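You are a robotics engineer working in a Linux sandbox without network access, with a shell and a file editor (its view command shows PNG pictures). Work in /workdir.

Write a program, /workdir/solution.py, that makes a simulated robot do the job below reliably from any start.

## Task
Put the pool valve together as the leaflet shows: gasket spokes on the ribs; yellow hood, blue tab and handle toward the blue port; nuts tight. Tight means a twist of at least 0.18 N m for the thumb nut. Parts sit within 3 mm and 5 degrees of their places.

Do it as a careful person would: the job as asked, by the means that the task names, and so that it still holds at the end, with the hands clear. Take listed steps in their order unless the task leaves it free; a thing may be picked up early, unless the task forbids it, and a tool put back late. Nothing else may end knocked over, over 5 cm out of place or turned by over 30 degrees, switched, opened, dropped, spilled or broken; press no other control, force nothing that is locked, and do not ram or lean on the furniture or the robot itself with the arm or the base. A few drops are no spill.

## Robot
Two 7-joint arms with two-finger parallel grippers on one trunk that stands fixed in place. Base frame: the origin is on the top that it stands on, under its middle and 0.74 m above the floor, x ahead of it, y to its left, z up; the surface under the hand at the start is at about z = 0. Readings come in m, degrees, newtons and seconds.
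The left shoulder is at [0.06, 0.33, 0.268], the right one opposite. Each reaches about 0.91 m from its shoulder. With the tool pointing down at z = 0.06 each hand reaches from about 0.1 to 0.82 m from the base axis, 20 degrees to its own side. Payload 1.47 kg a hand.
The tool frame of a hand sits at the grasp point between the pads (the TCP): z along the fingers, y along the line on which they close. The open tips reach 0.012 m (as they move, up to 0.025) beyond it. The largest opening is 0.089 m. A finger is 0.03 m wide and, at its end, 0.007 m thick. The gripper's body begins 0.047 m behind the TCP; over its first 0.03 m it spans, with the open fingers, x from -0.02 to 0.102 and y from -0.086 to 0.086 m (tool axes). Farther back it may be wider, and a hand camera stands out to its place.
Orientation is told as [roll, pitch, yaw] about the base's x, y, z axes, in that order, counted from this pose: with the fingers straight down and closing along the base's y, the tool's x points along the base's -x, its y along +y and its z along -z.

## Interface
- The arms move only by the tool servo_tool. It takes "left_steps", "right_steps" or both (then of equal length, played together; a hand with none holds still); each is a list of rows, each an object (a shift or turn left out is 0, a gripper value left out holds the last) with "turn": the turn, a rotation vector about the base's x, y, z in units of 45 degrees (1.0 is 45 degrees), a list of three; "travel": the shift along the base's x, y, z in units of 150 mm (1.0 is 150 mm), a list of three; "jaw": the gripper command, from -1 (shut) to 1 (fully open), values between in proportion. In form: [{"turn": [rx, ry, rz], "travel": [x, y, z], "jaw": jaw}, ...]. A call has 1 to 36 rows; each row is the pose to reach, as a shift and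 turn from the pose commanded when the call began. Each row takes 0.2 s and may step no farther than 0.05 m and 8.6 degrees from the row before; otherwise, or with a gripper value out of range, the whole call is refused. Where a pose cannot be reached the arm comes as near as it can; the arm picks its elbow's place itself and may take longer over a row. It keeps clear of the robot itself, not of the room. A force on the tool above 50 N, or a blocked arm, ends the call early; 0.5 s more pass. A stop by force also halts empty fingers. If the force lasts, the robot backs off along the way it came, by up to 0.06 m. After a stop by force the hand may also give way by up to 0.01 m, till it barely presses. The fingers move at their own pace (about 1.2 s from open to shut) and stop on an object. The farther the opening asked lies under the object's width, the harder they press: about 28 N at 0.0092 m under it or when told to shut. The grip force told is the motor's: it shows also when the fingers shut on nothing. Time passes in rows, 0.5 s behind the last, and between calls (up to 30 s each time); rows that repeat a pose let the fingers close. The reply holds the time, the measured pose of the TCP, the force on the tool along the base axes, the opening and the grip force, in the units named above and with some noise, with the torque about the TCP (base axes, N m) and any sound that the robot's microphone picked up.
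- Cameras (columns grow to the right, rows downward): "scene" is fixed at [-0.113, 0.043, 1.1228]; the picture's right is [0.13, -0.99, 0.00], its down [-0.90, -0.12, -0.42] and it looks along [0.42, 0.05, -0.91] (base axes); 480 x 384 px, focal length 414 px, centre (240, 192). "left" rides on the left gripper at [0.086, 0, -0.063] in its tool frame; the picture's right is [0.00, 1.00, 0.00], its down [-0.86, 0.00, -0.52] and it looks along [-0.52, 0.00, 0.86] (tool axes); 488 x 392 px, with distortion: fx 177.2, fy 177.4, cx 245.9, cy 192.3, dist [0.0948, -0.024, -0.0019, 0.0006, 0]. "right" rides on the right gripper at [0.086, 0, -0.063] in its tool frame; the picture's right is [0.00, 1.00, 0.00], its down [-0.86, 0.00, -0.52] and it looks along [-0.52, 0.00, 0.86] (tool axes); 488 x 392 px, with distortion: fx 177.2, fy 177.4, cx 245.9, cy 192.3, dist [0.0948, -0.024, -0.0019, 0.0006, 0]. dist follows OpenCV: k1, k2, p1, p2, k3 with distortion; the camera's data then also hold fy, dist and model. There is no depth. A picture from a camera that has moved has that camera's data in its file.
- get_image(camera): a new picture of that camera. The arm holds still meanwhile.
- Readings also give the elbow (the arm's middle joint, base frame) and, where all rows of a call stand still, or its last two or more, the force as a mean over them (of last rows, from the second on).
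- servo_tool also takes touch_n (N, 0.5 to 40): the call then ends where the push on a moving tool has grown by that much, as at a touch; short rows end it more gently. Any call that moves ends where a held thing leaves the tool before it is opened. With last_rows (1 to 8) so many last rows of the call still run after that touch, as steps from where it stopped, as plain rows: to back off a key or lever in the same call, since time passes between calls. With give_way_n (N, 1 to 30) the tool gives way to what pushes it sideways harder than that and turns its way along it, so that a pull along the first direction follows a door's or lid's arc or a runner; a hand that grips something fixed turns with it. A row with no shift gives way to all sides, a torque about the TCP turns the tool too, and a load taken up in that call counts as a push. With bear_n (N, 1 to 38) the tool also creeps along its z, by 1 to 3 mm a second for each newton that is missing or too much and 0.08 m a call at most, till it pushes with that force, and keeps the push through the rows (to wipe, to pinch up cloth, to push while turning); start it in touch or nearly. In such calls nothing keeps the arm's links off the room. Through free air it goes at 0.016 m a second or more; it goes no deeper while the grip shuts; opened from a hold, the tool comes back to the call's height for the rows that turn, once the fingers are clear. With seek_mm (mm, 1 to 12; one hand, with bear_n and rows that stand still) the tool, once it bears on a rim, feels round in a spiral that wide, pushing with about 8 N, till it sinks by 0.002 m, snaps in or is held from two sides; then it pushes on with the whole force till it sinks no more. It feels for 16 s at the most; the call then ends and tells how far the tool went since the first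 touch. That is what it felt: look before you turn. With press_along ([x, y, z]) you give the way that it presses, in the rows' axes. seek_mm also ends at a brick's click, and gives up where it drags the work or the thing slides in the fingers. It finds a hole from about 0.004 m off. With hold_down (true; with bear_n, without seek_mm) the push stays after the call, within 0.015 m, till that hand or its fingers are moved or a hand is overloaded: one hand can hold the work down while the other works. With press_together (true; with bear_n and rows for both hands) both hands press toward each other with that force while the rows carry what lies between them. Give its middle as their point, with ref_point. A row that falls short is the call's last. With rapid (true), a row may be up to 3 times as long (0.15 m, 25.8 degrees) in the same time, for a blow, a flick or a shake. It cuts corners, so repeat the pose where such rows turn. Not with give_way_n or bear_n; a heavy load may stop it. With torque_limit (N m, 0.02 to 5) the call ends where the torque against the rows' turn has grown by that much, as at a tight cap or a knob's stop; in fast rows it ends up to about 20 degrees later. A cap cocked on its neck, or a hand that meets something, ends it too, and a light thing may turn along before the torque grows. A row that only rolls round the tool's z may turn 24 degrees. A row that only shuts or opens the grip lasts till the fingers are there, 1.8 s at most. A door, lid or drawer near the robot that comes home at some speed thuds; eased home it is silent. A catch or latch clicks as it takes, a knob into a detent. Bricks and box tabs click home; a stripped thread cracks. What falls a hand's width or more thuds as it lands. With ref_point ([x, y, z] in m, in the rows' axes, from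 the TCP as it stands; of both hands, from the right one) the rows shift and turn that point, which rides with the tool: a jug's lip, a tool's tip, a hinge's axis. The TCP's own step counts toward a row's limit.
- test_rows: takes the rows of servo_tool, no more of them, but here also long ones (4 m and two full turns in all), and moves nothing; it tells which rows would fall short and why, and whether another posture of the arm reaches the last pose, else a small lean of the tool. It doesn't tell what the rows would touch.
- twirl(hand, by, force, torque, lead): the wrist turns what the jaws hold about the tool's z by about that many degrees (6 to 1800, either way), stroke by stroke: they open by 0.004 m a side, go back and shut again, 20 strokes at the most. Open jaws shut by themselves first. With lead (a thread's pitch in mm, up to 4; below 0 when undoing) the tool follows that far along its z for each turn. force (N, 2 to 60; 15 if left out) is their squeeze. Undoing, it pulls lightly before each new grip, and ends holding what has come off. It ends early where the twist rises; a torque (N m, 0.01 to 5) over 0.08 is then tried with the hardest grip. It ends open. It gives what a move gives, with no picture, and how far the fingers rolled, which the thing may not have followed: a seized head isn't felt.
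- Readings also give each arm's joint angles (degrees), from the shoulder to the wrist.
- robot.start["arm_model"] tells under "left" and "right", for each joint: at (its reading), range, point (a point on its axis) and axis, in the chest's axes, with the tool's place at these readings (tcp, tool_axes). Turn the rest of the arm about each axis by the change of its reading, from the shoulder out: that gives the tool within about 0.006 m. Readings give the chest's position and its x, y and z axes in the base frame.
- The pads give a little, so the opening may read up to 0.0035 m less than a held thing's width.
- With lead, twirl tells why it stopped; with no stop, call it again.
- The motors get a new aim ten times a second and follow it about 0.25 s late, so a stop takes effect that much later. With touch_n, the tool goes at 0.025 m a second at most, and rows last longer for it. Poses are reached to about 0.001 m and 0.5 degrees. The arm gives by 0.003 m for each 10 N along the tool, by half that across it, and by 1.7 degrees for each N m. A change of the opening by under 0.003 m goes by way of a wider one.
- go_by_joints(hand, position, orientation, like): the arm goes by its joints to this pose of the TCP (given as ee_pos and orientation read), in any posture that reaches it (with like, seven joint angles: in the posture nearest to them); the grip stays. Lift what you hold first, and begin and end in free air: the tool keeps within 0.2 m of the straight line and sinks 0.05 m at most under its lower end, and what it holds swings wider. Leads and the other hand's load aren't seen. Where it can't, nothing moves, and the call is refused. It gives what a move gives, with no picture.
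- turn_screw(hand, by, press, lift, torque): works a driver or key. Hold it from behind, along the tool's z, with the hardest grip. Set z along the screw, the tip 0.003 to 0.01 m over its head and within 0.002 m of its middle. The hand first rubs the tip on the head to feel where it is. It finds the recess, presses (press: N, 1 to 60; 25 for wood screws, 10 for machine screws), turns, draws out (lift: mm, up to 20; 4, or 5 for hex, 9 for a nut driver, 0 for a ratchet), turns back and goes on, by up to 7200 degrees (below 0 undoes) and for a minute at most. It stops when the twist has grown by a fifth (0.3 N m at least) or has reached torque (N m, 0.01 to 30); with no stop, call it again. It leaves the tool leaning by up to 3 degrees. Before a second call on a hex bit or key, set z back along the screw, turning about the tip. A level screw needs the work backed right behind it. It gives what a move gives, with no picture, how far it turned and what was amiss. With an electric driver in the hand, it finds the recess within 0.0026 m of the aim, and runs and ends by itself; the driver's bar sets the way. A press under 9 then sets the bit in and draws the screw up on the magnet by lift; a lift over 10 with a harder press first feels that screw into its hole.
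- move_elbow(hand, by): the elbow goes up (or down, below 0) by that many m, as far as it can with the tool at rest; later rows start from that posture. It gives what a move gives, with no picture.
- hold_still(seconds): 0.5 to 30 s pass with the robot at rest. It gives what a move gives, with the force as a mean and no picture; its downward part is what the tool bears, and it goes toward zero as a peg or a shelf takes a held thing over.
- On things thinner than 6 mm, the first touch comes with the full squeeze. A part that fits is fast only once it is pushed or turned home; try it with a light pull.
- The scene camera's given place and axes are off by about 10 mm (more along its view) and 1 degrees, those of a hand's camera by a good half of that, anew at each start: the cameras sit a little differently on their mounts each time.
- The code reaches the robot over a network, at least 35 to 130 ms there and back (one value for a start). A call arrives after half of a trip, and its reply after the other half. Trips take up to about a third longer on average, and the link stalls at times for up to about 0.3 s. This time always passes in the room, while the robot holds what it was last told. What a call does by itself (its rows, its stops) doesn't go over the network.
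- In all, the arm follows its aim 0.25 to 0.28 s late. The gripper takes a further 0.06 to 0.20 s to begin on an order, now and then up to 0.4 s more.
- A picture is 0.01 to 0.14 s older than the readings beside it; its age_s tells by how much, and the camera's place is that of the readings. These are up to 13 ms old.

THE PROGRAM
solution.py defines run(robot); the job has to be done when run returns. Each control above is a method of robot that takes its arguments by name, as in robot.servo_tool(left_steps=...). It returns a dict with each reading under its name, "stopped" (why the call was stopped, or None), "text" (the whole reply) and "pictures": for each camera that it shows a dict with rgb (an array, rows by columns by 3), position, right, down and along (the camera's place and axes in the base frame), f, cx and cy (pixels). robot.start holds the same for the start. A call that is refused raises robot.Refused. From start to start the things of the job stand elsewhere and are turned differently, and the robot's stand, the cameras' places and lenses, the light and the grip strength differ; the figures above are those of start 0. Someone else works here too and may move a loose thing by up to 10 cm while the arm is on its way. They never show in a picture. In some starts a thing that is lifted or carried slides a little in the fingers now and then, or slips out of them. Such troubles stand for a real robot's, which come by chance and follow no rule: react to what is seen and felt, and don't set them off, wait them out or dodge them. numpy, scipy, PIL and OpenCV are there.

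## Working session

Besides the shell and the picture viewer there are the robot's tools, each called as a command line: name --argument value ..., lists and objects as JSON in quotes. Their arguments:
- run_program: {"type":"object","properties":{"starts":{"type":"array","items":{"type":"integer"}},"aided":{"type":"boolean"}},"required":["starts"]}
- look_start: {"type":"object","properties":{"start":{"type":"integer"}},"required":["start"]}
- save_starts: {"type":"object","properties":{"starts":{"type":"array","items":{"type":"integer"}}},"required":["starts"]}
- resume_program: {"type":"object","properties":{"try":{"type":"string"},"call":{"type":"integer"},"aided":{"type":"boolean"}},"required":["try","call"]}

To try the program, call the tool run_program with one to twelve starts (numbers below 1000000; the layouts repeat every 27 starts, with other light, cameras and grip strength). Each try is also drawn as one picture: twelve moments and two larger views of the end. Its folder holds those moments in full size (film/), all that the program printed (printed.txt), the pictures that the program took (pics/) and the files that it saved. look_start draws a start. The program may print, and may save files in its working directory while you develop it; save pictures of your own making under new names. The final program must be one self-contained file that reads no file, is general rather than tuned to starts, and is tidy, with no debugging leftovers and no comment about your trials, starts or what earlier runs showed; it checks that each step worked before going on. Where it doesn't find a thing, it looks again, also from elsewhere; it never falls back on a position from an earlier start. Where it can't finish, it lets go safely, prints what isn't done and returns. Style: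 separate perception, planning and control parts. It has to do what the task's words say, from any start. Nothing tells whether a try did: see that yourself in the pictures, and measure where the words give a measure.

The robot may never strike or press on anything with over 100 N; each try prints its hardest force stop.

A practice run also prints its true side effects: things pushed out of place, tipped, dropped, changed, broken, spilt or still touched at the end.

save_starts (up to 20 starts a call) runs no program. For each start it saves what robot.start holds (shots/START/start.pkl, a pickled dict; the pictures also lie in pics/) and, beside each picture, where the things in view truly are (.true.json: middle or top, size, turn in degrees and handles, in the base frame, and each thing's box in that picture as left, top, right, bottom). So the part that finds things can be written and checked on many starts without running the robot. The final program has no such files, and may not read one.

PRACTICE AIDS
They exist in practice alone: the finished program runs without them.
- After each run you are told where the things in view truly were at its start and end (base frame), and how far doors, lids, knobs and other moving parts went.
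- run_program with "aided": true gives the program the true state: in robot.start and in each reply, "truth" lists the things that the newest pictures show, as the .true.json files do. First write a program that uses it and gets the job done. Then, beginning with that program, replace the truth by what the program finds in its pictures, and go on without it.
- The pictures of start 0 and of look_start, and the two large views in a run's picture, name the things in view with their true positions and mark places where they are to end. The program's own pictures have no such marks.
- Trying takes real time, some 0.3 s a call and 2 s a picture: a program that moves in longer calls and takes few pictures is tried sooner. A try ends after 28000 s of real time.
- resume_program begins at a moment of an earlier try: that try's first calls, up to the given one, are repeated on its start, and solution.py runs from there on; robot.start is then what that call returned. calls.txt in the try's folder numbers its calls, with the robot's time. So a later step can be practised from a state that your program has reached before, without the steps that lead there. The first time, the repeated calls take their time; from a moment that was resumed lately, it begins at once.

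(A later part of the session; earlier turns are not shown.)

```bash
cd /workdir && cat src/c_view.py
```

```text
# ======================================================================================
# Perception: pictures, and fitting shapes to them
# ======================================================================================

WORK_AREA = np.array([(0.0, -0.84), (0.74, 0.84)])


def table_grid(box, step, height=0.0):
    xs, ys = (np.arange(low, high, step) for low, high in box.T)
    return np.stack(np.broadcast_arrays(xs[:, None], ys, height), -1)


def sample(image, pixels):
    """Bilinear samples of an image at an array of pixels."""
    flat, width = pixels.reshape(-1, 2), 1024
    padded = np.zeros(((len(flat) // width + 1) * width, 2), np.float32)
    padded[:len(flat)] = flat
    values = cv2.remap(image, padded.reshape(-1, width, 2), None, cv2.INTER_LINEAR, borderMode=cv2.BORDER_REPLICATE)
    return values.reshape(-1, *image.shape[2:])[:len(flat)].reshape(*pixels.shape[:-1], *image.shape[2:])


def ramp(values, low, high):
    return np.clip((values - low) / (high - low), 0, 1)


class Camera:
    """A hand camera: its true place on the tool, and the tint in which it shows the table."""

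    def __init__(self):
        self.mount, self.table_tint = CAMERA, None

    def learn_tint(self, views):
        tints = []
        for view in views:
            points = table_grid(WORK_AREA, 0.02).reshape(-1, 3)
            tints.append(sample(view.tints(), view.project(points[view.sees(points)])))
        tints = np.vstack(tints)
        warm = tints[:, 1] < np.percentile(tints[:, 1], 25) + 0.1
        self.table_tint = np.median(tints[warm], axis=0)

    def find_mount(self, views):
        """Places the camera to a few mm by the dark outline of the open fingers."""
        shape, eye = fingers(round(views[0].gap, 3)), CAMERA.p
        points, tangents = shape.outline(eye)
        out = unit(np.cross(tangents, points - eye))
        ahead, behind = (np.isfinite(shape.cast(eye, points + s * MM * out - eye)[0]) for s in (1, -1))
        rim = (ahead != behind) & (points[:, 2] > -0.02)
        points, out = points[rim], np.where(ahead[rim, None], -out[rim], out[rim])
        light = np.log(np.max([view.image.mean(2) for view in views], axis=0) + 10)
        best = np.zeros(3)
        for spans, steps, width in (((16, 16, 42), (2, 2, 3), 2.0), ((3, 3, 5), (0.5, 0.5, 1), 0.8)):
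            axes = [np.arange(-span, span + 0.01, step) * MM for span, step in zip(spans, steps)]
            shifts = best + np.stack(np.meshgrid(*axes), -1).reshape(-1, 3)
            smooth = cv2.GaussianBlur(light, (0, 0), width)
            outside, inside = (sample(smooth, views[0].project(
                CAMERA.inv(points + s * width * MM * out) - shifts[:, None], Pose())) for s in (1, -1))
            best = shifts[(np.clip(outside - inside, -0.5, 0.5).mean(1) - 0.3 * inside.std(1)).argmax()]
        self.mount = CAMERA @ Pose(best)


class View:
    """One picture of a hand camera, with the pose and opening of that hand."""

    def __init__(self, picture, camera, tool, gap):
        self.image = np.asarray(picture["rgb"], np.float32)
        self.focal = np.array([picture["f"], picture.get("fy", picture["f"])])
        self.centre = np.array([picture["cx"], picture["cy"]]) - 0.5
        self.lens = picture.get("dist", [0.0] * 5)
        self.size = np.array(self.image.shape[1::-1])
        self.camera, self.tool, self.gap, self.masks = camera, tool, gap, {}

    @property
    def eye(self):
        return self.tool @ self.camera.mount

    def project(self, points, eye=None):
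        """Pixels of base-frame points; those out of the lens's field land far outside."""
        eye = eye or self.eye
        local = (points - eye.p) @ eye.R
        depth = np.maximum(local[..., 2], 1e-4)
        x, y = local[..., 0] / depth, local[..., 1] / depth
        r2 = np.minimum(x * x + y * y, 3.5)
        k1, k2, p1, p2, k3 = self.lens
        radial = 1 + r2 * (k1 + r2 * (k2 + r2 * k3))
        bent = np.stack([x * radial + 2 * p1 * x * y + p2 * (r2 + 2 * x * x),
                         y * radial + 2 * p2 * x * y + p1 * (r2 + 2 * y * y)], -1)
        return np.where((r2 < 3.5)[..., None], bent * self.focal + self.centre, -1e3)

    def sees(self, points, screens=(), wary=False):
        """Which points lie in the picture and behind neither the own gripper nor a (shape, pose) screen.

        A wary look takes the screens to be a little larger than they are.
        """
        pixels, eye = self.project(points), self.eye.p
        seen = ((pixels > 2) & (pixels < self.size - 3)).all(-1)
        rays = points - eye
        gripper = fingers(round(self.gap, 3)), self.tool, (1.7 if wary else 0.7) * MM
        grown = [(shape, pose, 2 * MM + 0.04 * shape.radius if wary else -0.2 * MM) for shape, pose in screens]
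        for shape, pose, margin in [gripper] + grown:
            centre = pose(shape.middle) - eye
            along = np.clip(rays @ centre / (rays * rays).sum(1), 0, 1)
            near = seen & (np.linalg.norm(along[:, None] * rays - centre, axis=1) < shape.radius + margin)
            if near.any():
                seen[near] = shape.cast(pose.inv(eye), rays[near] @ pose.R, -margin)[0] > 0.995
        return seen

    def tints(self):
        """Per pixel the logarithms of red over green, of blue over red, and of green."""
        red, green, blue = cv2.split(np.log(cv2.GaussianBlur(self.image, (0, 0), 0.5) + 4))
        return cv2.merge([red - green, blue - red, green])

    def likeness(self, colour):
        """Per pixel, from 0 to 1, how much it looks like that colour next to the table's."""
        if colour not in self.masks:
            redness, coolness, light = cv2.split(self.tints() - self.camera.table_tint)
            hue = cv2.GaussianBlur(redness + 0.2 * coolness, (0, 0), 1.0)
            red, blue = ramp(redness, 0.35, 0.55), ramp(coolness, 0.85, 1.15)
            neutral, gold = ramp(coolness, 0.22, 0.42) * (1 - blue), ramp(coolness, -0.12, -0.3) * (1 - red)
            glare = ramp(light - cv2.blur(light, (61, 61)), 0.22, 0.35) * ramp(light, 0.1, 0.25) * ramp(coolness, 0.4, 0.25)
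            self.masks[colour] = {
                "red": red, "blue": blue, "grey": neutral, "brass": np.maximum(gold, glare), "yellow": gold,
                "steel": neutral * ramp(light, -0.85, -0.5), "white": neutral * ramp(light, -0.6, -0.15),
                "black": ramp(coolness, 0.12, 0.32) * (1 - blue) * ramp(light, -0.1, -0.5),
                "beige": ramp(coolness + 2 * hue, 0.1, 0.2) * ramp(coolness, 0.46, 0.36),
                "wood": ramp(hue, 0.015, 0.035) * ramp(coolness, 0.03, 0.08) * ramp(coolness, 0.36, 0.28),
                "table": ramp(np.abs(coolness), 0.24, 0.16) * ramp(hue, 0.08, 0.05)}[colour].astype(np.float32)
        return self.masks[colour]


class Trace:
    """The edges of a shape that one view should show, and the contrast found across them."""

    STEP = 0.5

    def __init__(self, shape, pose, view, screens, reach):
        self.view, eye = view, pose.inv(view.eye.p)
        points, tangents = shape.outline(eye)
        keep = np.flatnonzero(view.sees(pose(points), screens))
        keep = keep[shape.cast(eye, points[keep] - eye, 0.15 * MM)[0] > 0.99]
        pixels = view.project(pose(points[keep]))
        along = view.project(pose(points[keep] + MM * tangents[keep])) - pixels
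        distinct = np.linalg.norm(along, axis=1) > 0.1
        self.points, self.pixels, along = points[keep[distinct]], pixels[distinct], unit(along[distinct])
        self.normals = along @ [[0, 1], [-1, 0]]
        steps = np.arange(-reach - 1, reach + 1.01, self.STEP)
        across = self.pixels[:, None] + steps[:, None] * self.normals[:, None]
        profile = sum(sample(view.image, across + s * along[:, None]) for s in (-1, 0, 1)) / 3
        change = np.linalg.norm(profile[:, 2:] - profile[:, :-2], axis=2)
        self.contrast = change / np.sqrt(profile.sum((1, 2))[:, None] / (3 * len(steps)) + 30)
        self.offsets = steps[1:-1]

    def errors(self, pose, eye=None):
        """How far the shape's edges at this pose lie from where the trace was laid."""
        return ((self.view.project(pose(self.points), eye) - self.pixels) * self.normals).sum(1)

    def match(self, expected, spread):
        """Per point how far the strongest near edge lies from the expected place, and its weight."""
        left, middle, right = self.contrast[:, :-2], self.contrast[:, 1:-1], self.contrast[:, 2:]
        apart = (self.offsets[1:-1] - expected[:, None]) / spread
        merit = np.where((middle >= left) & (middle > right), np.sqrt(middle) * np.exp(-0.5 * apart ** 2), 0)
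        rows, best = np.arange(len(merit)), merit.argmax(1)
        a, b, c = left[rows, best], middle[rows, best], right[rows, best]
        found = self.offsets[1:-1][best] + self.STEP * np.clip(0.5 * (c - a) / (2 * b - a - c + 1e-9), -1, 1)
        miss = found - expected
        return miss, (merit[rows, best] > 0) * b ** 2 / (b ** 2 + 0.64) / (1 + (2 * miss / spread) ** 2)


def slopes(function, step=1e-5):
    """A function's value at six zeros, and its derivatives there."""
    value = function(np.zeros(6))
    return value, np.stack([(function(step * e) - value) / step for e in np.eye(6)], 1)


def stiffness(slack, axes=np.eye(3)):
    """How firmly a guess is held that may be off by `slack` (three mm, three degrees) in these axes."""
    turn = np.kron(np.eye(2), axes)
    return turn @ np.diag(1 / (np.multiply(slack, [MM] * 3 + [np.radians(1)] * 3)) ** 2) @ turn.T


def fit(shape, guess, views, firmness, screens=(), spreads=(2.5, 1.5, 0.8), cameras=()):
    """The pose near `guess` at which the shape's edges match the views, and the share of edges found.

    The mounts of the given cameras are corrected along with it.
    """
    pose, mounts, support = guess, [camera.mount for camera in cameras], 0.0
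    for spread in spreads:
        traces = [Trace(shape, pose, view, screens, np.ceil(2.5 * spread)) for view in views]
        for _ in range(2):
            normal = block_diag(firmness, *[stiffness((2, 2, 3, 1, 1, 1), CAMERA.R)] * len(cameras))
            pairs = [(pose, guess)] + [(camera.mount, mount) for camera, mount in zip(cameras, mounts)]
            pull = normal @ np.hstack([np.r_[b.p - a.p, np.radians(turn_between(a.R, b.R))] for a, b in pairs])
            weights = []
            for trace in traces:
                view = trace.view
                expected, by_pose = slopes(lambda s: trace.errors(pose.nudged(s)))
                jacobian = np.hstack([by_pose] + [
                    slopes(lambda s: trace.errors(pose, view.tool @ camera.mount.nudged(s)))[1]
                    if camera is view.camera else 0 * by_pose for camera in cameras])
                miss, weight = trace.match(expected, spread)
                weights.append(weight)
                weighted = jacobian.T * weight / (0.3 * spread) ** 2 / np.sqrt(1 + len(miss) / 10)
                normal, pull = normal + weighted @ jacobian, pull + weighted @ miss
            step = np.linalg.solve(normal, pull).reshape(-1, 6)
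            pose, support = pose.nudged(step[0]), np.hstack(weights).sum() / (len(np.hstack(weights)) + 10)
            for camera, correction in zip(cameras, step[1:]):
                camera.mount = camera.mount.nudged(correction)
    return pose, support
```

```bash
cd /workdir && cat src/d_search.py src/e_scene.py
```

```text
# ======================================================================================
# Perception: finding things by their colours
# ======================================================================================

PROBES = np.array([polar(np.sqrt((i + 0.5) / 500), 137.508 * i) for i in range(500)])
NO_SHIFT = np.zeros((1, 3))
ON_TABLE = stiffness((15, 15, 4, 5, 5, 25))
SETTLED = stiffness((8, 8, 0.7, 1, 1, 12))
MAP_STEP = 0.004
THOROUGH = (5, 3.5, 2.5, 2, 1.5, 1, 0.8)
PALE = ("white", "grey", "steel")


def square(centre, half):
    return np.array([np.subtract(centre[:2], half), np.add(centre[:2], 1.001 * half)])


def table_map(views, colour, box, height, screens, wary=False):
    """How much each place at this height shows the colour in the views, and the places."""
    grid = table_grid(box, MAP_STEP, height)
    coarse = grid[1::3, 1::3]
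    points = coarse.reshape(-1, 3)
    total, weights = np.zeros(grid.shape[:2]), np.full(grid.shape[:2], 1e-3)
    for view in views:
        seen = view.sees(points, screens, wary) / np.linalg.norm(points - view.eye.p, axis=1) ** 3
        weight = cv2.erode(cv2.resize(seen.reshape(coarse.shape[:2]), grid.shape[1::-1],
                                      interpolation=cv2.INTER_NEAREST), np.ones((3, 3)))
        total, weights = total + weight * sample(view.likeness(colour), view.project(grid)), weights + weight
    return total / weights, grid


def distance_map(marked):
    return (cv2.distanceTransform(1 - marked.astype(np.uint8), cv2.DIST_L2, 3) * MAP_STEP).astype(np.float32)


class Table:
    """The outline of the table top, the wooden rests that stand on it, and where it is bare."""

    def __init__(self, views, screens):
        shown, grid = table_map(views, "table", WORK_AREA, 0.0, screens)
        patches = cv2.connectedComponents(cv2.erode((shown > 0.6).astype(np.uint8), np.ones((3, 3))))[1]
        sizes = np.bincount(patches.ravel())
        top = grid[(patches > 0) & (sizes[patches] > 500)][:, :2]
        self.sides, self.span = ConvexHull(top).equations, (top[:, 1].min(), top[:, 1].max())
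        wood = cv2.morphologyEx((table_map(views, "wood", WORK_AREA, 0.012, screens)[0] > 0.45).astype(np.uint8),
                                cv2.MORPH_OPEN, np.ones((2, 2)))
        self.rest_distances = distance_map(wood)
        self.clutter_distances = distance_map(wood | (cv2.medianBlur(shown.astype(np.float32), 5) < 0.6))

    def inside(self, points):
        """How far within the table's edge the points lie."""
        return -(points[..., :2] @ self.sides[:, :2].T + self.sides[:, 2]).max(-1)

    def from_rests(self, points):
        return sample(self.rest_distances, (points[..., 1::-1] - WORK_AREA[0, ::-1]) / MAP_STEP)

    def from_clutter(self, points):
        return sample(self.clutter_distances, (points[..., 1::-1] - WORK_AREA[0, ::-1]) / MAP_STEP)


class Finder:
    """Looks for things in some views, among the (shape, pose) screens that are known already."""

    def __init__(self, views, screens, table):
        self.views, self.screens, self.table = views, screens, table

    def nearest(self, shape, place, count):
        """A finder with only the views that show most of a place, from nearest."""
        points = place + 0.7 * shape.radius * np.c_[PROBES[::25], np.zeros(20)] + (0, 0, 0.01)
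        merits = [view.sees(points, self.screens).mean() ** 2 / np.linalg.norm(view.eye.p - place) for view in self.views]
        return Finder([self.views[i] for i in np.argsort(merits)[::-1][:count]], self.screens, self.table)

    def blobs(self, kind, box, floor):
        """Places where the kind's colour stands out in a patch of about its size, plainest first."""
        size = min(kind.shape.radius, 0.12) / MAP_STEP
        height = floor + min(kind.resting_poses[0](kind.shape.middle)[2], 0.03 if kind.shape.radius > 0.03 else 0.01)
        screens = [(shape, at) for shape, at in self.screens if not kind.shape.small or shape not in (GASKET, COVER) or floor]
        shown, grid = table_map(self.views, kind.colour, box, height, screens, wary=not floor)
        shown *= self.table.inside(grid) > 0.03
        relief = cv2.GaussianBlur(shown, (0, 0), 0.4 * size) - 0.9 * cv2.GaussianBlur(shown, (0, 0), 1.0 * size)
        peaks = np.argwhere((relief == maximum_filter(relief, int(size) + 1)) & (relief > 0.03))
        return [grid[tuple(at)] * (1, 1, 0) for at in sorted(peaks, key=lambda at: -relief[tuple(at)])]

    def colour_match(self, kind, pose, view, shifts):
        """Per shift of a thing how well its area agrees with its colour's, and how much of it is in sight."""
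        shape, eye, centre = kind.shape, view.eye.p, pose(kind.shape.middle)
        across = unit(np.cross(centre - eye, (0.31, 0.53, 0.19)))
        probes = centre + 1.25 * shape.radius * PROBES @ [across, unit(np.cross(centre - eye, across))]
        rays = probes - eye
        reach, solid = shape.cast(pose.inv(eye), rays @ pose.R)
        points = eye + np.where(solid < 0, eye[2] / np.maximum(-rays[:, 2], 1e-3), reach)[:, None] * rays
        seen = view.sees(points, self.screens) & ((solid >= 0) | (self.table.inside(points) > 0))
        colours = np.array([s.colour for s in shape.solids] + ["none"])[solid]
        own = colours == kind.colour
        pixels, moves = view.project(probes), view.project(centre + shifts) - view.project(centre)

        def shown(colour, group):
            return sample(view.likeness(colour), pixels[seen & group] + moves[:, None]).sum(1), (seen & group).sum()

        (inside, area), (outside, around) = shown(kind.colour, own), shown(kind.colour, solid < 0)
        match = inside / (area + 0.5 * outside + 1) * (1 - outside / (around + 10))
        return match, area / max(own.sum(), 1)

    def mark_match(self, kind, pose, shifts=NO_SHIFT):
        """Per shift how much of a thing's mark shows its colour; a mark that no view shows counts a quarter."""
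        corners = next(solid.corners for solid in kind.shape.solids if solid.colour == kind.mark)
        found, count = 0.25, 1.0
        for view in self.views:
            eye = pose.inv(view.eye.p)
            rays = (2 * corners + corners.mean(0)) / 3 - eye
            reach, solid = kind.shape.cast(eye, rays)
            on_mark = np.array([s.colour == kind.mark for s in kind.shape.solids] + [False])[solid]
            points = pose(eye + reach[on_mark, None] * rays[on_mark])
            points = points[view.sees(points, self.screens)]
            found = found + 8 * sample(view.likeness(kind.mark), view.project(points + shifts[:, None])).sum(1) / len(rays)
            count += 8 * len(points) / len(rays)
        return found / count

    def agreement(self, kind, pose, shifts=NO_SHIFT):
        """The colour match over all views; what none of them shows well counts for little."""
        matches, shares = zip(*[self.colour_match(kind, pose, view, shifts) for view in self.views])
        match = np.square(shares) @ matches / max(np.square(shares).sum(), 0.25)
        return match * (0.5 + 0.5 * ramp(self.mark_match(kind, pose, shifts), 0, 0.7)) if kind.mark else match

    def best_shift(self, kind, pose, reach):
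        shifts = table_grid(square((0, 0), reach), reach / 4).reshape(-1, 3)
        match = self.agreement(kind, pose, shifts)
        return match.max(), pose.shifted(shifts[match.argmax()])

    def sight(self, kind, pose, firmness=ON_TABLE, spreads=(2.5, 1.5, 0.8)):
        """Fits a thing near a pose; gives a rating, 0 to about 1, of whether it is truly there, and the pose."""
        pose, support = fit(kind.shape, pose, self.views, firmness, self.screens, spreads)
        return self.agreement(kind, pose)[0] * np.sqrt(0.2 + 1.6 * support), pose

    def plausibility(self, kind, pose, floor):
        """From 0 to 1: a thing has room, a small one rests on something, and no look-alike lies behind it."""
        inner = pose(kind.shape.inner)
        if any((shape.distance(at.inv(inner)) < -1.5 * MM).mean() > 0.08 for shape, at in self.screens):
            return 0.0
        factor = 1.0
        lowest = pose(kind.shape.corners)[:, 2].min() - floor
        if kind.shape.small:
            afloat = min(abs(lowest - support) for support in ([0] if floor else kind.supports))
            factor = (1 - 0.3 * ramp(afloat, 2 * MM, 6 * MM)) * ramp(lowest, -0.015, -0.004)
        if kind.name in ("nut", "spring"):
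            factor *= 1 if pose.tilt < 30 else 0.85 if pose.tilt < 70 else 0.95
        alike = [(shape, at) for shape, at in self.screens if shape.solids[0].colour in PALE]
        if alike and kind.shape.small and kind.colour in PALE and not floor:
            behind = [view.eye.p + (inner - view.eye.p) * view.eye.p[2] / (view.eye.p[2] - inner[:, 2:]) for view in self.views]
            clear = max(view.sees(points, alike, wary=True).mean() for view, points in zip(self.views, behind))
            factor *= 0.45 + 0.55 * ramp(clear, 0.1, 0.6)
        return factor

    def floor_under(self, place, below):
        """The height of what a small thing at this place would rest on, if that is lower than `below`."""
        eye, rays = place * (1, 1, 0) + 3 * Z, np.c_[0.012 * PROBES[::20], np.full(25, -3.0)]
        tops = np.array([3 * (1 - shape.cast(at.inv(eye), rays @ at.R)[0]) for shape, at in self.screens if not shape.small])
        return np.max(tops, where=tops < below, initial=0.0)

    def guesses(self, kind, place, floor, reach):
        """For each way of resting about a place the few (pose, floor) that cover the thing's colour best."""
        floors = {floor}
        if kind.shape.small:
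            floors = {self.floor_under(place, floor + RESTS_TOP)} | (floors if floor < RESTS_TOP else set())
        tried = sorted(((*self.best_shift(kind, pose.shifted(place + floor * Z), reach), floor)
                        for floor in floors for pose in kind.resting_poses), key=lambda guess: -guess[0])
        stances = {}
        for match, pose, floor in tried:
            stance = np.r_[pose.R[:, 2], pose.p[2] / 0.03, pose.R[:, 0] * (kind.shape.radius > 0.1) / 2]
            alike = stances.setdefault((round(pose.tilt), floor), [])
            if match > max(0.15, 0.7 * tried[0][0]) and len(alike) < 4 and not any(np.allclose(stance, s, atol=0.1) for s in alike):
                alike.append(stance)
                yield pose, floor

    def examine(self, kind, place, floor=0.0):
        """The best sighting of a thing that rests about a place, at this height or on something low there."""
        shape, best = kind.shape, (0.0, Pose(place), floor)
        reach, near = min(0.45 * shape.radius, 0.1), self.nearest(shape, place, 3)
        for pose, floor in self.nearest(shape, place, 1).guesses(kind, place, floor, reach):
            turns = (0,) if shape.small else np.array([0, -1, 1]) * kind.yaw_step / 3
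            _, pose = max((near.best_shift(kind, pose.turned(rotation(Z, turn), pose(shape.middle)), reach / 3)
                           for turn in turns), key=lambda guess: guess[0])
            if kind.mark:
                pose = max((pose @ upright(0, 0, 0, turn) for turn in range(0, 360, 10)),
                           key=lambda turned: self.mark_match(kind, turned).max())
            rating, pose = near.sight(kind, pose, SETTLED if shape.small else ON_TABLE)
            best = max(best, (rating * near.plausibility(kind, pose, floor), pose, floor), key=lambda sighting: sighting[0])
        rating, pose, floor = best
        if rating and shape.small:
            askew_rating, askew = near.sight(kind, pose)
            askew_rating *= 0.9 * near.plausibility(kind, askew, floor)
            return max((rating, pose), (askew_rating, askew), key=lambda sighting: sighting[0])
        return rating, pose

    def follow(self, kind, pose):
        """The best sighting of a thing last seen at a pose, which may have been misjudged or moved."""
        place = pose(kind.shape.middle) * (1, 1, 0)
        floor = max(0.0, pose(kind.shape.corners)[:, 2].min() - 0.002)
        rating, pose = self.sight(kind, self.best_shift(kind, pose, 0.008)[1], spreads=THOROUGH)
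        rating *= self.plausibility(kind, pose, self.floor_under(place, floor + 0.008))
        sightings = [(rating * (0.88 if kind.shape.small else 1), pose)]
        if kind.shape.small or rating < kind.sure + 0.15:
            sightings.append(self.examine(kind, place, self.floor_under(place, floor + 0.008) * (floor > RESTS_TOP)))
        if max(rating for rating, _ in sightings) < kind.sure:
            sightings += self.search(kind, square(place, 0.13))
        return max(sightings, key=lambda sighting: sighting[0])

    def search(self, kind, box=WORK_AREA, count=1, floor=0.0):
        """(rating, pose) of the likeliest things of a kind that rest within a box, best first."""
        sightings = []
        for place in self.blobs(kind, box, floor)[:count + 5]:
            if sum(rating > kind.sure for rating, _ in sightings) < count:
                sightings.append(self.examine(kind, place, floor))
        distinct = []
        for rating, pose in sorted(sightings, key=lambda sighting: -sighting[0]):
            middle = pose(kind.shape.middle)
            if all(np.linalg.norm(middle - other(kind.shape.middle)) > kind.shape.radius for _, other in distinct):
                distinct.append((rating, pose))
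        return distinct

# ======================================================================================
# Perception: what is where
# ======================================================================================

STOCK = {"leaflet": 1, "body": 1, "cover": 1, "rotor": 1, "gasket": 1, "handle": 1, "nut": 4, "washer": 1, "spring": 1, "pin": 1}
LOOK_ALIKES = (("leaflet",), ("body",), ("cover",), ("rotor",), ("gasket",), ("handle",), ("nut",), ("washer", "spring", "pin"))
FAINT = 0.3
VALVE_FLOORS = (0.058, 0.085)


class Thing:
    """A thing at its last known pose, with the near views that show it there.

    `misses` lists the tool poses at which the fingers failed to take it, and `doubts` counts
    the signs that it is not held as supposed.
    """

    def __init__(self, kind, pose):
        self.kind, self.pose, self.views, self.misses = kind, kind.canonical(pose), [], []
        self.placed, self.astray, self.doubts = False, False, 0

    @property
    def corners(self):
        return self.pose(self.kind.shape.corners)

    @property
    def middle(self):
        return self.pose(self.kind.shape.middle)


class Scene:
    """The things found so far, each where it was last seen."""

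    def __init__(self, shoulders):
        self.fixtures = [(POLE, Pose())] + [(ARM_BASE, upright(*shoulder[:2])) for shoulder in shoulders]
        self.things, self.mistakes, self.table = [], [], None

    def all(self, name):
        return [thing for thing in self.things if thing.kind.name == name]

    def one(self, name):
        return self.all(name)[0]

    def missing(self, names=STOCK):
        return [name for name in names if len(self.all(name)) < STOCK[name]]

    def loose(self, name=None):
        return [thing for thing in self.things if not thing.placed and thing.kind.name not in ("body", "leaflet")
                and name in (None, thing.kind.name)]

    def riders(self, thing):
        """The small loose things that lie on top of a large one."""
        def rides(other):
            around = other.middle + other.kind.shape.radius * np.c_[PROBES[::10], np.zeros(50)] * 0.7
            below = np.vstack([around - depth * Z for depth in (0.004, 0.008, 0.012, 0.016)])
            higher = thing.pose.inv(other.middle)[2] > 0.006 and thing.pose.tilt < 45
            return higher and thing.kind.shape.distance(thing.pose.inv(below)).min() < 0

        return [other for other in self.loose() if other.kind.shape.small and not thing.kind.shape.small and rides(other)]

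    def over_valve(self, place, margin=0.0):
        return any(np.linalg.norm((place - body.pose.p)[:2]) < 0.09 + margin for body in self.all("body"))

    def solids(self, *without):
        return self.fixtures + [(thing.kind.shape, thing.pose) for thing in self.things if thing not in without]

    def walls(self):
        """Bounds at the table's two ends, beyond which other furniture may stand."""
        if not self.table:
            return []
        low, high = self.table.span
        return [(WALL, upright(0, high + 0.015)), (WALL, upright(0, low - 0.315))]

    def finder(self, views, *without):
        return Finder(views, self.solids(*without), self.table)

    def take_stock(self, views, names=STOCK, box=WORK_AREA):
        """Adds those of the missing things that the views show."""
        for group in LOOK_ALIKES:
            sightings = [(rating, Thing(KINDS[name], pose)) for name in self.missing(names) if name in group
                         for rating, pose in self.finder(views).search(KINDS[name], box, STOCK[name] - len(self.all(name)))]
            for rating, thing in sorted(sightings, key=lambda sighting: -sighting[0]):
                taken = any(np.linalg.norm(thing.middle - other.middle) < 0.02 for other in self.things
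                            if other.kind.name in group)
                if rating > FAINT and not taken and self.missing([thing.kind.name]):
                    note("stock", thing.kind.name, round(rating, 2), thing.pose)
                    self.things.append(thing)

    def trust(self, kind, pose):
        """Less than 1 where such a thing was supposed before and then not found."""
        middle = pose(kind.shape.middle)
        return 0.8 ** sum(wrong is kind and np.linalg.norm(middle - at) < 0.015 for wrong, at in self.mistakes)

    def sightings(self, views, kind, place):
        """(rating, pose) of things of a kind round a place, on the table or on the valve."""
        found = self.finder(views).search(kind, square(place, 0.2)) if views else []
        if views and self.over_valve(place, 0.12):
            box = square(self.one("body").pose.p, 0.1)
            found += [(rating, pose) for floor in VALVE_FLOORS for rating, pose in self.finder(views).search(kind, box, 1, floor)
                      if self.over_valve(pose(kind.shape.middle))]
        return [(rating * self.trust(kind, pose), pose) for rating, pose in found]

    def track(self, thing, *views):
        """Finds a thing anew with further near views; gives the rating.

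        If the newest view alone shows it better elsewhere, it was moved after the others were taken.
        """
        kind, eye = thing.kind, views[-1].eye.p
        thing.views = thing.views[-2:] + list(views)
        rating, pose = self.finder(thing.views, thing).follow(kind, thing.pose)
        for fresh in (list(views), [views[-1]]):
            if rating < kind.sure + 0.1 and len(fresh) < len(thing.views):
                newer, moved = self.finder(fresh, thing).follow(kind, thing.pose)
                aside = np.cross(moved(kind.shape.middle) - thing.middle, unit(thing.middle - eye))
                if newer > rating + 0.1 and np.linalg.norm(aside) > 0.008:
                    rating, pose, thing.views = newer, moved, fresh
        note("  track", kind.name, rating, pose, len(thing.views))
        if rating > FAINT:
            thing.pose = kind.canonical(pose)
        return rating

    def forget(self, thing):
        self.things.remove(thing)
        self.mistakes.append((thing.kind, thing.middle))

    def refit(self, thing, views):
        near = self.finder(views, thing).nearest(thing.kind.shape, thing.middle * (1, 1, 0), 6)
        thing.pose = near.sight(thing.kind, thing.pose, stiffness((15, 15, 0.5, 0.2, 0.2, 5)), (6, 4, 2.5, 1.5))[1]

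    def calibrate(self, views):
        """Fits the valve body and the cameras' mounts together; gives the share of edges found."""
        body, cameras = self.one("body"), list({id(view.camera): view.camera for view in views}.values())
        body.pose, support = fit(BODY, upright(*body.pose.p[:2], 0, body.pose.yaw), views,
                                 stiffness((10, 10, 0.02, 0.01, 0.01, 5)), self.solids(body), (5, 3, 2, 1.2, 0.8, 0.7), cameras)
        return support
```

```bash
cd /workdir && cat src/f_reach.py src/g_plan.py
```

```text
# ======================================================================================
# Planning: where the arms can go, and by which way
# ======================================================================================


def stack(poses):
    return np.array([pose.p for pose in poses]), np.array([pose.R for pose in poses])


def facing(place, yaw, pitch=0.0):
    """A tool pose with the camera looking toward `yaw`; a positive pitch makes it look more steeply down."""
    return Pose(place, rotation(Z, yaw) @ rotation(Y, pitch) @ DOWN)


def aimed_at(target, distance, yaw, pitch=0.0):
    """The tool pose that has a target in the middle of the picture."""
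    tool = facing((0, 0, 0), yaw, pitch)
    return tool.shifted(target - (tool @ CAMERA)(distance * Z))


def drawn_back(tool, by):
    return tool.shifted(-by * tool.R[:, 2])


class Linkage:
    """The joints of one arm."""

    def __init__(self, model, chest):
        self.zero, self.range = np.array(model["at"]), np.array(model["range"])
        self.points, self.axes = chest(model["point"]), unit(np.array(model["axis"]) @ chest.R.T)
        self.tool, self.shoulder = chest @ Pose(model["tcp"], np.array(model["tool_axes"]).T), self.points[0]

    def forward(self, joints):
        """For rows of joint angles the tool's places and axes, and each joint's place and axis."""
        turns = np.radians(joints - self.zero)[..., None] * self.axes
        turns = Rotation.from_rotvec(turns.reshape(-1, 3)).as_matrix().reshape(-1, 7, 3, 3)
        R, p, points, axes = np.tile(np.eye(3), (len(turns), 1, 1)), 0, [], []
        for i in range(7):
            points.append(R @ self.points[i] + p)
            axes.append(R @ self.axes[i])
            R = R @ turns[:, i]
            p = points[-1] - R @ self.points[i]
        return R @ self.tool.p + p, R @ self.tool.R, np.stack(points, 1), np.stack(axes, 1)

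    def solve(self, poses):
        """Joint angles with the elbow up for tool poses, and how many degrees they leave to a limit."""
        p, R = stack(poses)
        out = p - 0.2 * R[:, :, 2] - self.shoulder
        heading = np.degrees(np.arctan2(out[:, 1], out[:, 0]))
        joints = np.tile([0.0, 0, 0, 110, 0, 70, 0], (len(p), 1))
        joints[:, 0] = heading * np.sign(self.axes[0, 2])
        _, near, _, axes = self.forward(joints)
        joints[:, 6] = np.einsum("ni,ni->n", Rotation.from_matrix(R @ near.transpose(0, 2, 1)).as_rotvec(True), axes[:, 6])
        for _ in range(40):
            at, near, points, axes = self.forward(joints)
            error = np.c_[p - at, 0.2 * Rotation.from_matrix(R @ near.transpose(0, 2, 1)).as_rotvec()]
            jacobian = np.concatenate([np.cross(axes, at[:, None] - points), 0.2 * axes], 2)
            upright_elbow = -0.3 * np.radians(joints) * (0, 0, 1, 0, 0.2, 0, 0)
            rest = error - np.einsum("nji,nj->ni", jacobian, upright_elbow)
            gram = jacobian.transpose(0, 2, 1) @ jacobian + 1e-5 * np.eye(6)
            step = np.degrees(upright_elbow + (jacobian @ np.linalg.solve(gram, rest[..., None]))[..., 0])
            joints = joints + step * 20 / np.maximum(np.abs(step).max(1, keepdims=True), 20)
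            joints[:, 6] = wrap(joints[:, 6])
            joints[:, :6] = np.clip(joints[:, :6], *self.range[:6].T)
            if np.abs(step).max() < 0.1:
                break
        room = np.minimum(joints - self.range[:, 0], self.range[:, 1] - joints).min(1)
        return joints, np.where(np.linalg.norm(error, axis=1) < MM, room, -1)

    def posture_gap(self, first, second):
        """How unlike two postures at one tool pose are; above 1 the elbow or the wrist is wound otherwise."""
        elbows = self.forward(np.array([first, second]))[2][:, 3]
        return max(np.linalg.norm(elbows[0] - elbows[1]) / 0.1, np.abs(first - second)[4:].max() / 45)

    def balls(self, joints):
        """Centres and radii of balls that cover the wrist, the forearm and the elbow."""
        points = self.forward(joints)[2]
        elbow, wrist, flange = points[:, 3], points[:, 5], points[:, 6]
        centres = [flange, (flange + wrist) / 2] + [wrist + share * (elbow - wrist) for share in (0, 0.25, 0.5, 0.75, 1)]
        return np.stack(centres, 1), np.array([45, 62, 55, 55, 55, 60, 70]) * MM

    def clearances(self, joints, obstacles):
        """Per posture the arm's least distance to the table and to the obstacles other than its own base."""
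        centres, radii = self.balls(joints)
        foreign = [(shape, pose) for shape, pose in obstacles if np.linalg.norm((pose.p - self.shoulder)[:2]) > 0.01]
        return np.minimum(clearances(centres, radii, foreign), (centres[..., 2] - radii).min(1) - RESTS_TOP)


@lru_cache(maxsize=None)
def hand_balls(gap):
    """Centres in the tool frame and radii of balls that cover the gripper and its camera."""
    inner, tip, balls = gap / 2 / MM, tip_reach(gap) / MM, []
    for s in (-1, 1):
        balls += [(x, s * (inner + y), tip - z, 0) for x in (-15, -7.5, 0, 7.5, 15) for y in (0, 7.5) for z in (0, 8, 20, 34)]
        balls += [(x, s * (inner + 12.5), tip - z, 0) for x in (-9, 0, 9) for z in (9, 24)]
        balls += [(x, s * (inner + 11), tip - 46, 8) for x in (-8, 8)]
        balls += [(0, s * (inner + 19), tip - 53, 10), (0, s * (inner + 26), tip - 61, 10), (0, s * (inner / 2 + 30), -65, 14)]
    balls += [(0, y, -69, 22) for y in (-30, -15, 0, 15, 30)] + [(0, 0, z, 48) for z in (-110, -145, -180)]
    balls += [(86, 0, -65, 21), (65, 0, -92, 14), (-35, 0, -100, 26)]
    balls = np.array(balls) * MM
    return balls[:, :3], balls[:, 3]


class Cloud:
    """An obstacle made of balls."""

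    def __init__(self, centres, radii):
        self.centres, self.radii = centres, radii
        self.corners = np.vstack([centres - radii[:, None], centres + radii[:, None]])

    def distance(self, points):
        return (np.linalg.norm(points[:, None] - self.centres, axis=2) - self.radii).min(1)


def arm_cloud(linkage, joints, tool, gap):
    """The room that a hand and its arm take up."""
    (hand, hand_radii), (arm, arm_radii) = hand_balls(round(gap, 3)), linkage.balls(joints[None])
    return Cloud(np.vstack([tool(hand), arm[0]]), np.r_[hand_radii, arm_radii]), Pose()


def clearances(centres, radii, obstacles, enough=0.04):
    """Per row of balls the least distance to the (shape, pose) obstacles, counted up to `enough`."""
    result = np.full(centres.shape[:2], enough)
    radii = np.broadcast_to(radii, result.shape)
    for shape, pose in obstacles:
        local = pose.inv(centres)
        box = np.maximum(local - shape.corners.max(0), shape.corners.min(0) - local).max(2)
        near = box - radii < enough
        if near.any():
            distance = np.maximum(shape.distance(local[near]), box[near])
            result[near] = np.minimum(result[near], distance - radii[near])
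    return result.min(1)


def carried(poses, points):
    """Tool-frame points at each of the tool poses."""
    p, R = stack(poses)
    return points @ R.transpose(0, 2, 1) + p[:, None]


def hand_clearances(poses, gap, obstacles):
    centres, radii = hand_balls(round(gap, 3))
    return clearances(carried(poses, centres), radii, obstacles)


def hand_heights(poses, gap):
    centres, radii = hand_balls(round(gap, 3))
    return (carried(poses, centres)[..., 2] - radii).min(1)


def strains(linkage, poses, obstacles):
    """Per tool pose a cost that grows toward the arm's limits, and is infinite where the arm cannot be."""
    joints, room = linkage.solve(poses)
    free = linkage.clearances(joints, obstacles)
    cost = ramp(room, 45, 5) + ramp(free, 0.04, 0.01) + 0.5 * ramp(joints[:, 3], 70, 30) + 0.001 * np.abs(joints[:, 6])
    return np.where((room > 5) & (free > 0.01), cost, np.inf)


def swing(linkage, start, goal, gap, load, obstacles, floor):
    """A way between two tool poses: up, round by the joints as low over the floor as is safe, and down.

    `load` holds tool-frame points of what is carried. Gives the poses on the way and the
    joint angles at the two ends of the swing, or None if there is no safe way.
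    """
    centres, radii = hand_balls(round(gap, 3))
    centres, radii = np.vstack([centres, load]), np.r_[radii, np.zeros(len(load))]
    shares, best = np.linspace(0, 1, 25), (-np.inf, None)
    for height in np.arange(min(start.p[2], goal.p[2]), max(start.p[2], goal.p[2], 0.42) + 0.01, 0.02):
        ends = [pose.shifted(Z * max(0, height - pose.p[2])) for pose in (start, goal)]
        joints, room = linkage.solve(ends)
        between = joints[0] + shares[:, None] * (joints[1] - joints[0])
        p, R = linkage.forward(between)[:2]
        p[:, 2] = ends[0].p[2] + shares * (ends[1].p[2] - ends[0].p[2])
        way = [ends[0]] + [Pose(*pose) for pose in zip(p[1:-1], R[1:-1])] + [ends[1]]
        points = carried(way, centres)
        free = np.minimum.reduce([clearances(points, radii, obstacles), linkage.clearances(between, obstacles),
                                  (points[..., 2] - radii).min(1) - floor])
        from_ends = np.linalg.norm(points - points[[0, -1], None], axis=3).max(2)
        wanted = np.minimum(0.025, (free[[0, -1], None] - 0.002 + 0.1 * from_ends).min(0))
        spare = (free - wanted).min()
        if spare > best[0] and room[1] >= 0 and free[-1] > 0 and (free > np.minimum(wanted, 0.006) - 0.002).all():
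            best = spare, (way + [goal], joints)
            if spare >= 0:
                break
    return best[1]

# ======================================================================================
# Planning: how to hold each part, and where it goes
# ======================================================================================

HOVER = 0.07
THREAD_LENGTH = 0.0065
STANCES = {"rotor": [rotation(X, 16)], "handle": [ON_SIDE, ON_SIDE.T], "pin": [rotation(X, 100)], "nut": [FLAT, ON_SIDE]}
AROUND = [(np.array([*polar(1, turn), 0]), np.array([*polar(1, turn + 90), 0])) for turn in range(0, 180, 15)]


class Grip:
    """A way to hold a thing: the tool's pose in the thing's frame, and the width between the pads.

    It still holds if the fingers come to a stop up to `spare` short of that pose.
    """

    def __init__(self, tool, point, width, opening, spare=0.0, cost=0.0):
        self.tool, self.point, self.width, self.opening, self.spare, self.cost = tool, point, width, opening, spare, cost


def pinches(point, closing, down, width, play, depth, leans=(0,), rise=15.0, cost=0.0):
    """Grips round a point (mm), with the camera on either side and the tool leaning about the closing line.

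    The pads' lowest corner passes the point by `depth`; at the point their edge lies at most `rise` higher.
    """
    grips = []
    for y in (closing, -closing):
        for lean in leans:
            z = rotation(y, lean) @ down
            x, sine, cosine = np.cross(y, z), np.sin(np.radians(abs(lean))), np.cos(np.radians(lean))
            along = min(15.0, rise / max(sine, 1e-6))
            edge = np.add(point, (depth - along * sine) * down) + (15 - along) * np.sign(lean) * x
            place = edge * MM - tip_reach(width * MM) * z
            grips.append(Grip(Pose(place, np.c_[x, y, z]), np.multiply(point, MM), width * MM, (width + play) * MM,
                              max(2.5, 0.7 * min(depth, 8)) * MM, cost + abs(lean) / 30))
    return grips


def round_pinches(height, width, play, depth, leans, rise=15.0, cost=0.0):
    return [grip for _, closing in AROUND
            for grip in pinches((0, 0, height), closing, -Z, width, play, depth, leans, rise, cost)]


def slanted_pinches(height, width):
    """Grips that serve a short cylinder both when it stands and when it lies."""
    return [grip for out, closing in AROUND[::6] for side in (-1, 1) for end in (-1, 1)
            for grip in pinches((0, 0, height), closing, unit(side * out + end * Z), width, 14, 0.5, cost=2.0)]


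def over_cheeks(down):
    """Grips on the back of the pin's head, which lean so that the pads pass over the cheeks of its cradle."""
    grips = pinches((0, 0, -16), np.cross(Z, down), down, 16, 5, 6.3, (-18, 18))
    return [grip for grip in grips if grip.tool.R[2, 2] > 0]


@lru_cache(maxsize=None)
def grips_for(name, raised):
    """The grips for a kind of thing; `raised` tells that it lies on a wooden rest."""
    few, many = (0, -15, 15), (0, -15, 15, -28, 28)
    if name == "gasket":
        return [grip for turn in range(0, 360, 60) for grip in pinches(
            (*polar(30, turn), 4), np.array([*polar(1, turn + 90), 0]), -Z, 7.1, 7.5, 2.7, few)]
    if name == "rotor":
        return pinches((0, 0, 79), Y, -Z, 7.6, 24, 9, many) + round_pinches(50, 17.8, 20, 14, (0, -20, 20, -40, 40), cost=1.0)
    if name == "washer":
        return round_pinches(3, 34, 16, 1.8, many, rise=1.8)
    if name == "spring":
        return round_pinches(12, 30, 16, 6, many, rise=5) + slanted_pinches(12, 30)
    if name == "cover":
        return round_pinches(26, 52, 22, 13, many)
    if name == "nut":
        return round_pinches(11.5, 25.2, 16, 7, many, rise=5) + slanted_pinches(11.5, 25.2) + [
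            grip for _, closing in AROUND[::6] for grip in pinches((0, 0, 11.5), closing, Z, 25.2, 14, 4.3, (-45, 45), 4.3)]
    if name == "handle":
        return [grip for x, cost in ((-4, 0), (32, 0.6)) for grip in pinches((x, 0, 12), Y, -Z, 24.4, 18, 8, many, cost=cost)] + [
            grip for x, z, width, cost in ((33, 12, 21.5, 0), (95, 17, 15.5, 0.6)) for side in (-Y, Y)
            for grip in pinches((x, 0, z), Z, side, width, 18, 8, many, cost=cost)]
    return [grip for down in (X, Y, -X, -Y) for grip in over_cheeks(down) + (
        [] if raised else pinches((0, 0, -16), np.cross(Z, down), down, 16, 12, 4.5))]


class Seat:
    """Where a part belongs on the valve, and the way along which it gets there from `run` m before.

    The hand brings it to within `short` m of there, and something else does the rest.
    """

    def __init__(self, name, pose, run, way=-Z, short=0.0):
        self.kind, self.pose, self.way, self.back = KINDS[name], pose, way, -way * (run - short)
        self.part, self.turns = None, 0
        self.goals = [pose.shifted(-way * short) @ upright(0, 0, 0, turn) for turn in range(0, 360, self.kind.period or 15)]

    def miss(self, pose):
        """By how many m and degrees a part at this pose is off the seat."""
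        local = self.pose.inv @ pose
        twist = abs(wrap(local.yaw, self.kind.period)) if self.kind.period else 0.0
        return np.linalg.norm(local.p), np.hypot(local.tilt, twist)

    def fits(self, pose, most_shift=0.004, most_turn=4.0):
        shift, turn = self.miss(pose)
        return shift < most_shift and turn < most_turn

    def engages(self, pose):
        """Whether a part at this pose is somewhere on its way in."""
        off = pose.p - self.goals[0].p
        return np.linalg.norm(np.cross(off, self.way)) < 0.008 and (self.back - off) @ self.way < 0


def seats_on(body):
    """The leaflet's steps in their order; x of the body points to its blue port."""
    def at(height, place=(0, 0)):
        return body @ Pose(np.array([place[0], place[1], height]) * MM)

    return [Seat("gasket", at(50), 0.044), Seat("rotor", at(60), 0.036), Seat("washer", at(78.3), 0.079, short=0.002),
            Seat("spring", at(84.3), 0.073), Seat("cover", at(85), 0.071),
            *[Seat("nut", at(93, stud), 0.02, short=THREAD_LENGTH) for stud in STUDS], Seat("handle", at(127), 0.03),
            Seat("pin", at(139.4, (0, -12.2)) @ Pose(R=rotation(X, -90)), 0.038, way=body.R @ Y)]


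class Planner:
    """Rates one arm's poses among the obstacles; a cost is infinite where something cannot be done."""

    def __init__(self, linkage, obstacles, table):
        self.linkage, self.obstacles, self.table = linkage, obstacles, table

    def costs(self, tools, gap, backs, least=0.8 * MM):
        """Per tool pose the cost of being there and of backing away from it by its vector."""
        tools, backs = np.array(tools), np.broadcast_to(backs, (len(tools), 3))
        line = [[tool.shifted(share * back) for tool, back in zip(tools, backs)] for share in (0, 0.2, 0.5, 1)]
        free = np.min([hand_clearances(poses, gap, self.obstacles) for poses in line], axis=0)
        lean = np.array([180 - tool.tilt for tool in tools])
        costs = np.where((free > least) & (hand_heights(tools, gap) > 0.5 * MM) & (lean < 65),
                         ramp(free, least + 0.007, least) + lean / 40, np.inf)
        fine = np.flatnonzero(np.isfinite(costs))
        if len(fine):
            ends = [poses[i] for poses in (line[0], line[-1]) for i in fine]
            costs[fine] += strains(self.linkage, ends, self.obstacles).reshape(2, -1).max(0)
        return costs

    def pick_costs(self, thing, grips):
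        costs = np.array([grip.cost for grip in grips])
        for opening in {grip.opening for grip in grips}:
            group = [i for i, grip in enumerate(grips) if grip.opening == opening]
            tools = [thing.pose @ grips[i].tool for i in group]
            costs[group] += self.costs(tools, opening, [-HOVER * tool.R[:, 2] for tool in tools])
            points = carried(tools, hand_balls(round(opening, 3))[0])
            near_rest = ramp(self.table.from_rests(points), 0.012, 0.002) * (points[..., 2] < RESTS_TOP)
            costs[group] += near_rest.sum(1) / 8
            p, R = stack(tools)
            for miss in thing.misses:
                alike = ramp(np.abs(R[:, :, 1] @ miss.R[:, 1]), 0.75, 1) * ramp(R[:, :, 2] @ miss.R[:, 2], 0.9, 1)
                costs[group] += 1.5 * alike * ramp(np.linalg.norm(p - miss.p, axis=1), 0.025, 0.005)
        return costs

    def best_placing(self, grip, goals, back):
        """The cost and the best of the goals for a thing that is held with this grip."""
        costs = self.costs([goal @ grip.tool for goal in goals], grip.opening, back)
        return costs.min(), goals[costs.argmin()]

    def free_spots(self, kind, near, count=3):
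        """Places on the bare table where a thing may be set down, roomy ones near a point first."""
        spots = table_grid(WORK_AREA, 0.03).reshape(-1, 3)
        reach = np.linalg.norm((spots - self.linkage.shoulder)[:, :2], axis=1)
        spots = spots[(reach > 0.25) & (reach < 0.55) & (self.table.inside(spots) > 0.12) & (spots[:, 0] > 0.15)]
        room = np.minimum(self.table.from_clutter(spots), clearances(spots[:, None] + 0.005 * Z, 0.0, self.obstacles, 0.2))
        room -= kind.shape.radius
        order = np.argsort(np.linalg.norm(spots - near, axis=1) + ramp(room, 0.06, 0.0))
        return spots[order][room[order] > 0.005][:count]

    def best_look(self, poses, gap=FULL_GAP):
        """The first of the poses that is easy to reach, else the easiest, else None."""
        costs = self.costs(poses, gap, 0.02 * Z, least=0.012) - [(180 - pose.tilt) / 40 for pose in poses]
        return poses[(np.maximum(costs, 0.6) + 0.01 * np.arange(len(poses))).argmin()] if np.isfinite(costs.min()) else None


def grips_agree(first, second):
    """Whether two hands can hold a thing at once with these grips, and each can come and go."""
    if angle_between(first.tool.R[:, 2], second.tool.R[:, 2]) < 70:
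        return False
    for staying, moving in ((first, second), (second, first)):
        centres, radii = hand_balls(round(staying.width + 0.006, 3))
        line = [drawn_back(moving.tool, by) for by in (0, 0.015, 0.04)]
        if hand_clearances(line, moving.opening, [(Cloud(centres, radii), staying.tool)]).min() < 0.005:
            return False
    return True


def best_meeting(giver, taker, given, taken, thing):
    """The cost and the pose of a thing at which two hands, leaning evenly, can both hold it."""
    level = Rotation.align_vectors([-Z], [unit(given.R[:, 2] + taken.R[:, 2])])[0].as_matrix()
    across, apart = level @ (taken.R[:, 2] - given.R[:, 2]), giver.linkage.shoulder - taker.linkage.shoulder
    square_on = np.degrees(np.arctan2(apart[1], apart[0]) - np.arctan2(across[1], across[0]))
    poses = [Pose((x, y, z), rotation(Z, square_on + turn) @ level) for x in (0.3, 0.38, 0.46) for y in (-0.12, 0, 0.12)
             for z in (0.13, 0.21) for turn in (0, -25, 25)]
    costs = np.array([np.linalg.norm(pose.p - thing.middle) + 4 * pose.p[2] for pose in poses])
    for planner, holds in ((giver, given), (taker, taken)):
        tools = [pose @ holds for pose in poses]
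        costs += planner.costs(tools, 0.045, [-HOVER * tool.R[:, 2] for tool in tools], least=0.025)
    costs[clearances(carried(poses, thing.kind.shape.corners), 0.0, giver.obstacles) < 0.02] = np.inf
    return costs.min(), poses[costs.argmin()]


class Leg:
    """Where a held thing goes next: onto its seat, into the other hand with the grip `taken`, or onto the table."""

    def __init__(self, cost, goal=None, seat=None, taken=None):
        self.cost, self.goal, self.seat, self.taken = cost, goal, seat, taken


def cheapest(legs):
    return min(legs, key=lambda leg: leg.cost, default=Leg(np.inf))


class Routes:
    """The ways for a thing to go, best first: straight to its seat, through the other hand, or by the table.

    `planners` has a planner for each of the two hands. Without a seat the thing is only put aside,
    and one whose hold is in doubt goes by the table if it can.
    """

    def __init__(self, planners, thing, seat):
        self.planners, self.thing, self.seat = planners, thing, seat
        self.grips = grips_for(thing.kind.name, 0.013 < thing.middle[2] < RESTS_TOP)
        onward = [self.to_seat, self.to_other_hand] if seat else []
        aside = [partial(self.to_table, stance) for stance in STANCES.get(thing.kind.name, [FLAT])]
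        self.ways = aside + onward if thing.doubts > 1 else onward + aside

    def to_seat(self, hand, grip):
        return Leg(*self.planners[hand].best_placing(grip, self.seat.goals, self.seat.back), seat=self.seat)

    def to_other_hand(self, hand, grip):
        other = next(other for other in self.planners if other is not hand)
        offers = sorted(((taken.cost + self.to_seat(other, taken).cost, taken) for taken in self.grips
                         if grips_agree(grip, taken)), key=lambda offer: offer[0])
        legs = []
        for onward, taken in offers[:3]:
            cost, meeting = best_meeting(self.planners[hand], self.planners[other], grip.tool, taken.tool, self.thing)
            legs.append(Leg(cost + onward, meeting, taken=taken))
        return cheapest(legs)

    def to_table(self, stance, hand, grip):
        kind, planner = self.thing.kind, self.planners[hand]
        spins = [stance @ rotation(Z, spin) for spin in range(0, 360, 360 if kind.period else 90)]
        spin = min(spins, key=lambda R: (R @ grip.tool.R)[2, 2])
        rests = [resting(kind.shape, rotation(Z, yaw) @ spin) for yaw in range(0, 360, 30)]
        goals = [rest.shifted(spot) for spot in planner.free_spots(kind, self.thing.middle) for rest in rests]
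        if not goals:
            return Leg(np.inf)
        drop = max(0.0, MM - hand_heights([goals[0] @ grip.tool], grip.opening)[0])
        cost, goal = planner.best_placing(grip, [goal.shifted(drop * Z) for goal in goals], HOVER * Z)
        return Leg(cost + drop / 0.005 if drop < 0.008 else np.inf, goal)

    def next_leg(self, hand, grip):
        """The best leg for a thing that is in hand, or None."""
        legs = (way(hand, grip) for way in self.ways)
        return next((leg for leg in legs if np.isfinite(leg.cost)), None)

    def best_pick(self, surcharges):
        """The hand and the grip with which the best way begins, or None."""
        picks = sorted(((cost + surcharges[hand], hand, grip) for hand, planner in self.planners.items()
                        for cost, grip in zip(planner.pick_costs(self.thing, self.grips), self.grips)
                        if np.isfinite(cost)), key=lambda pick: pick[0])
        for way in self.ways:
            least, best = np.inf, None
            for cost, hand, grip in picks[:80]:
                if cost + 0.3 < least and (best is None or way != self.to_other_hand or cost < picks[0][0] + 0.7):
                    total = cost + way(hand, grip).cost
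                    if total < least:
                        least, best = total, (hand, grip)
            if best:
                note("choose", self.thing.kind.name, self.thing.pose, getattr(way, "__name__", "table"), least, best[0].side, self.thing.pose @ best[1].tool)
                return best
        return None
```

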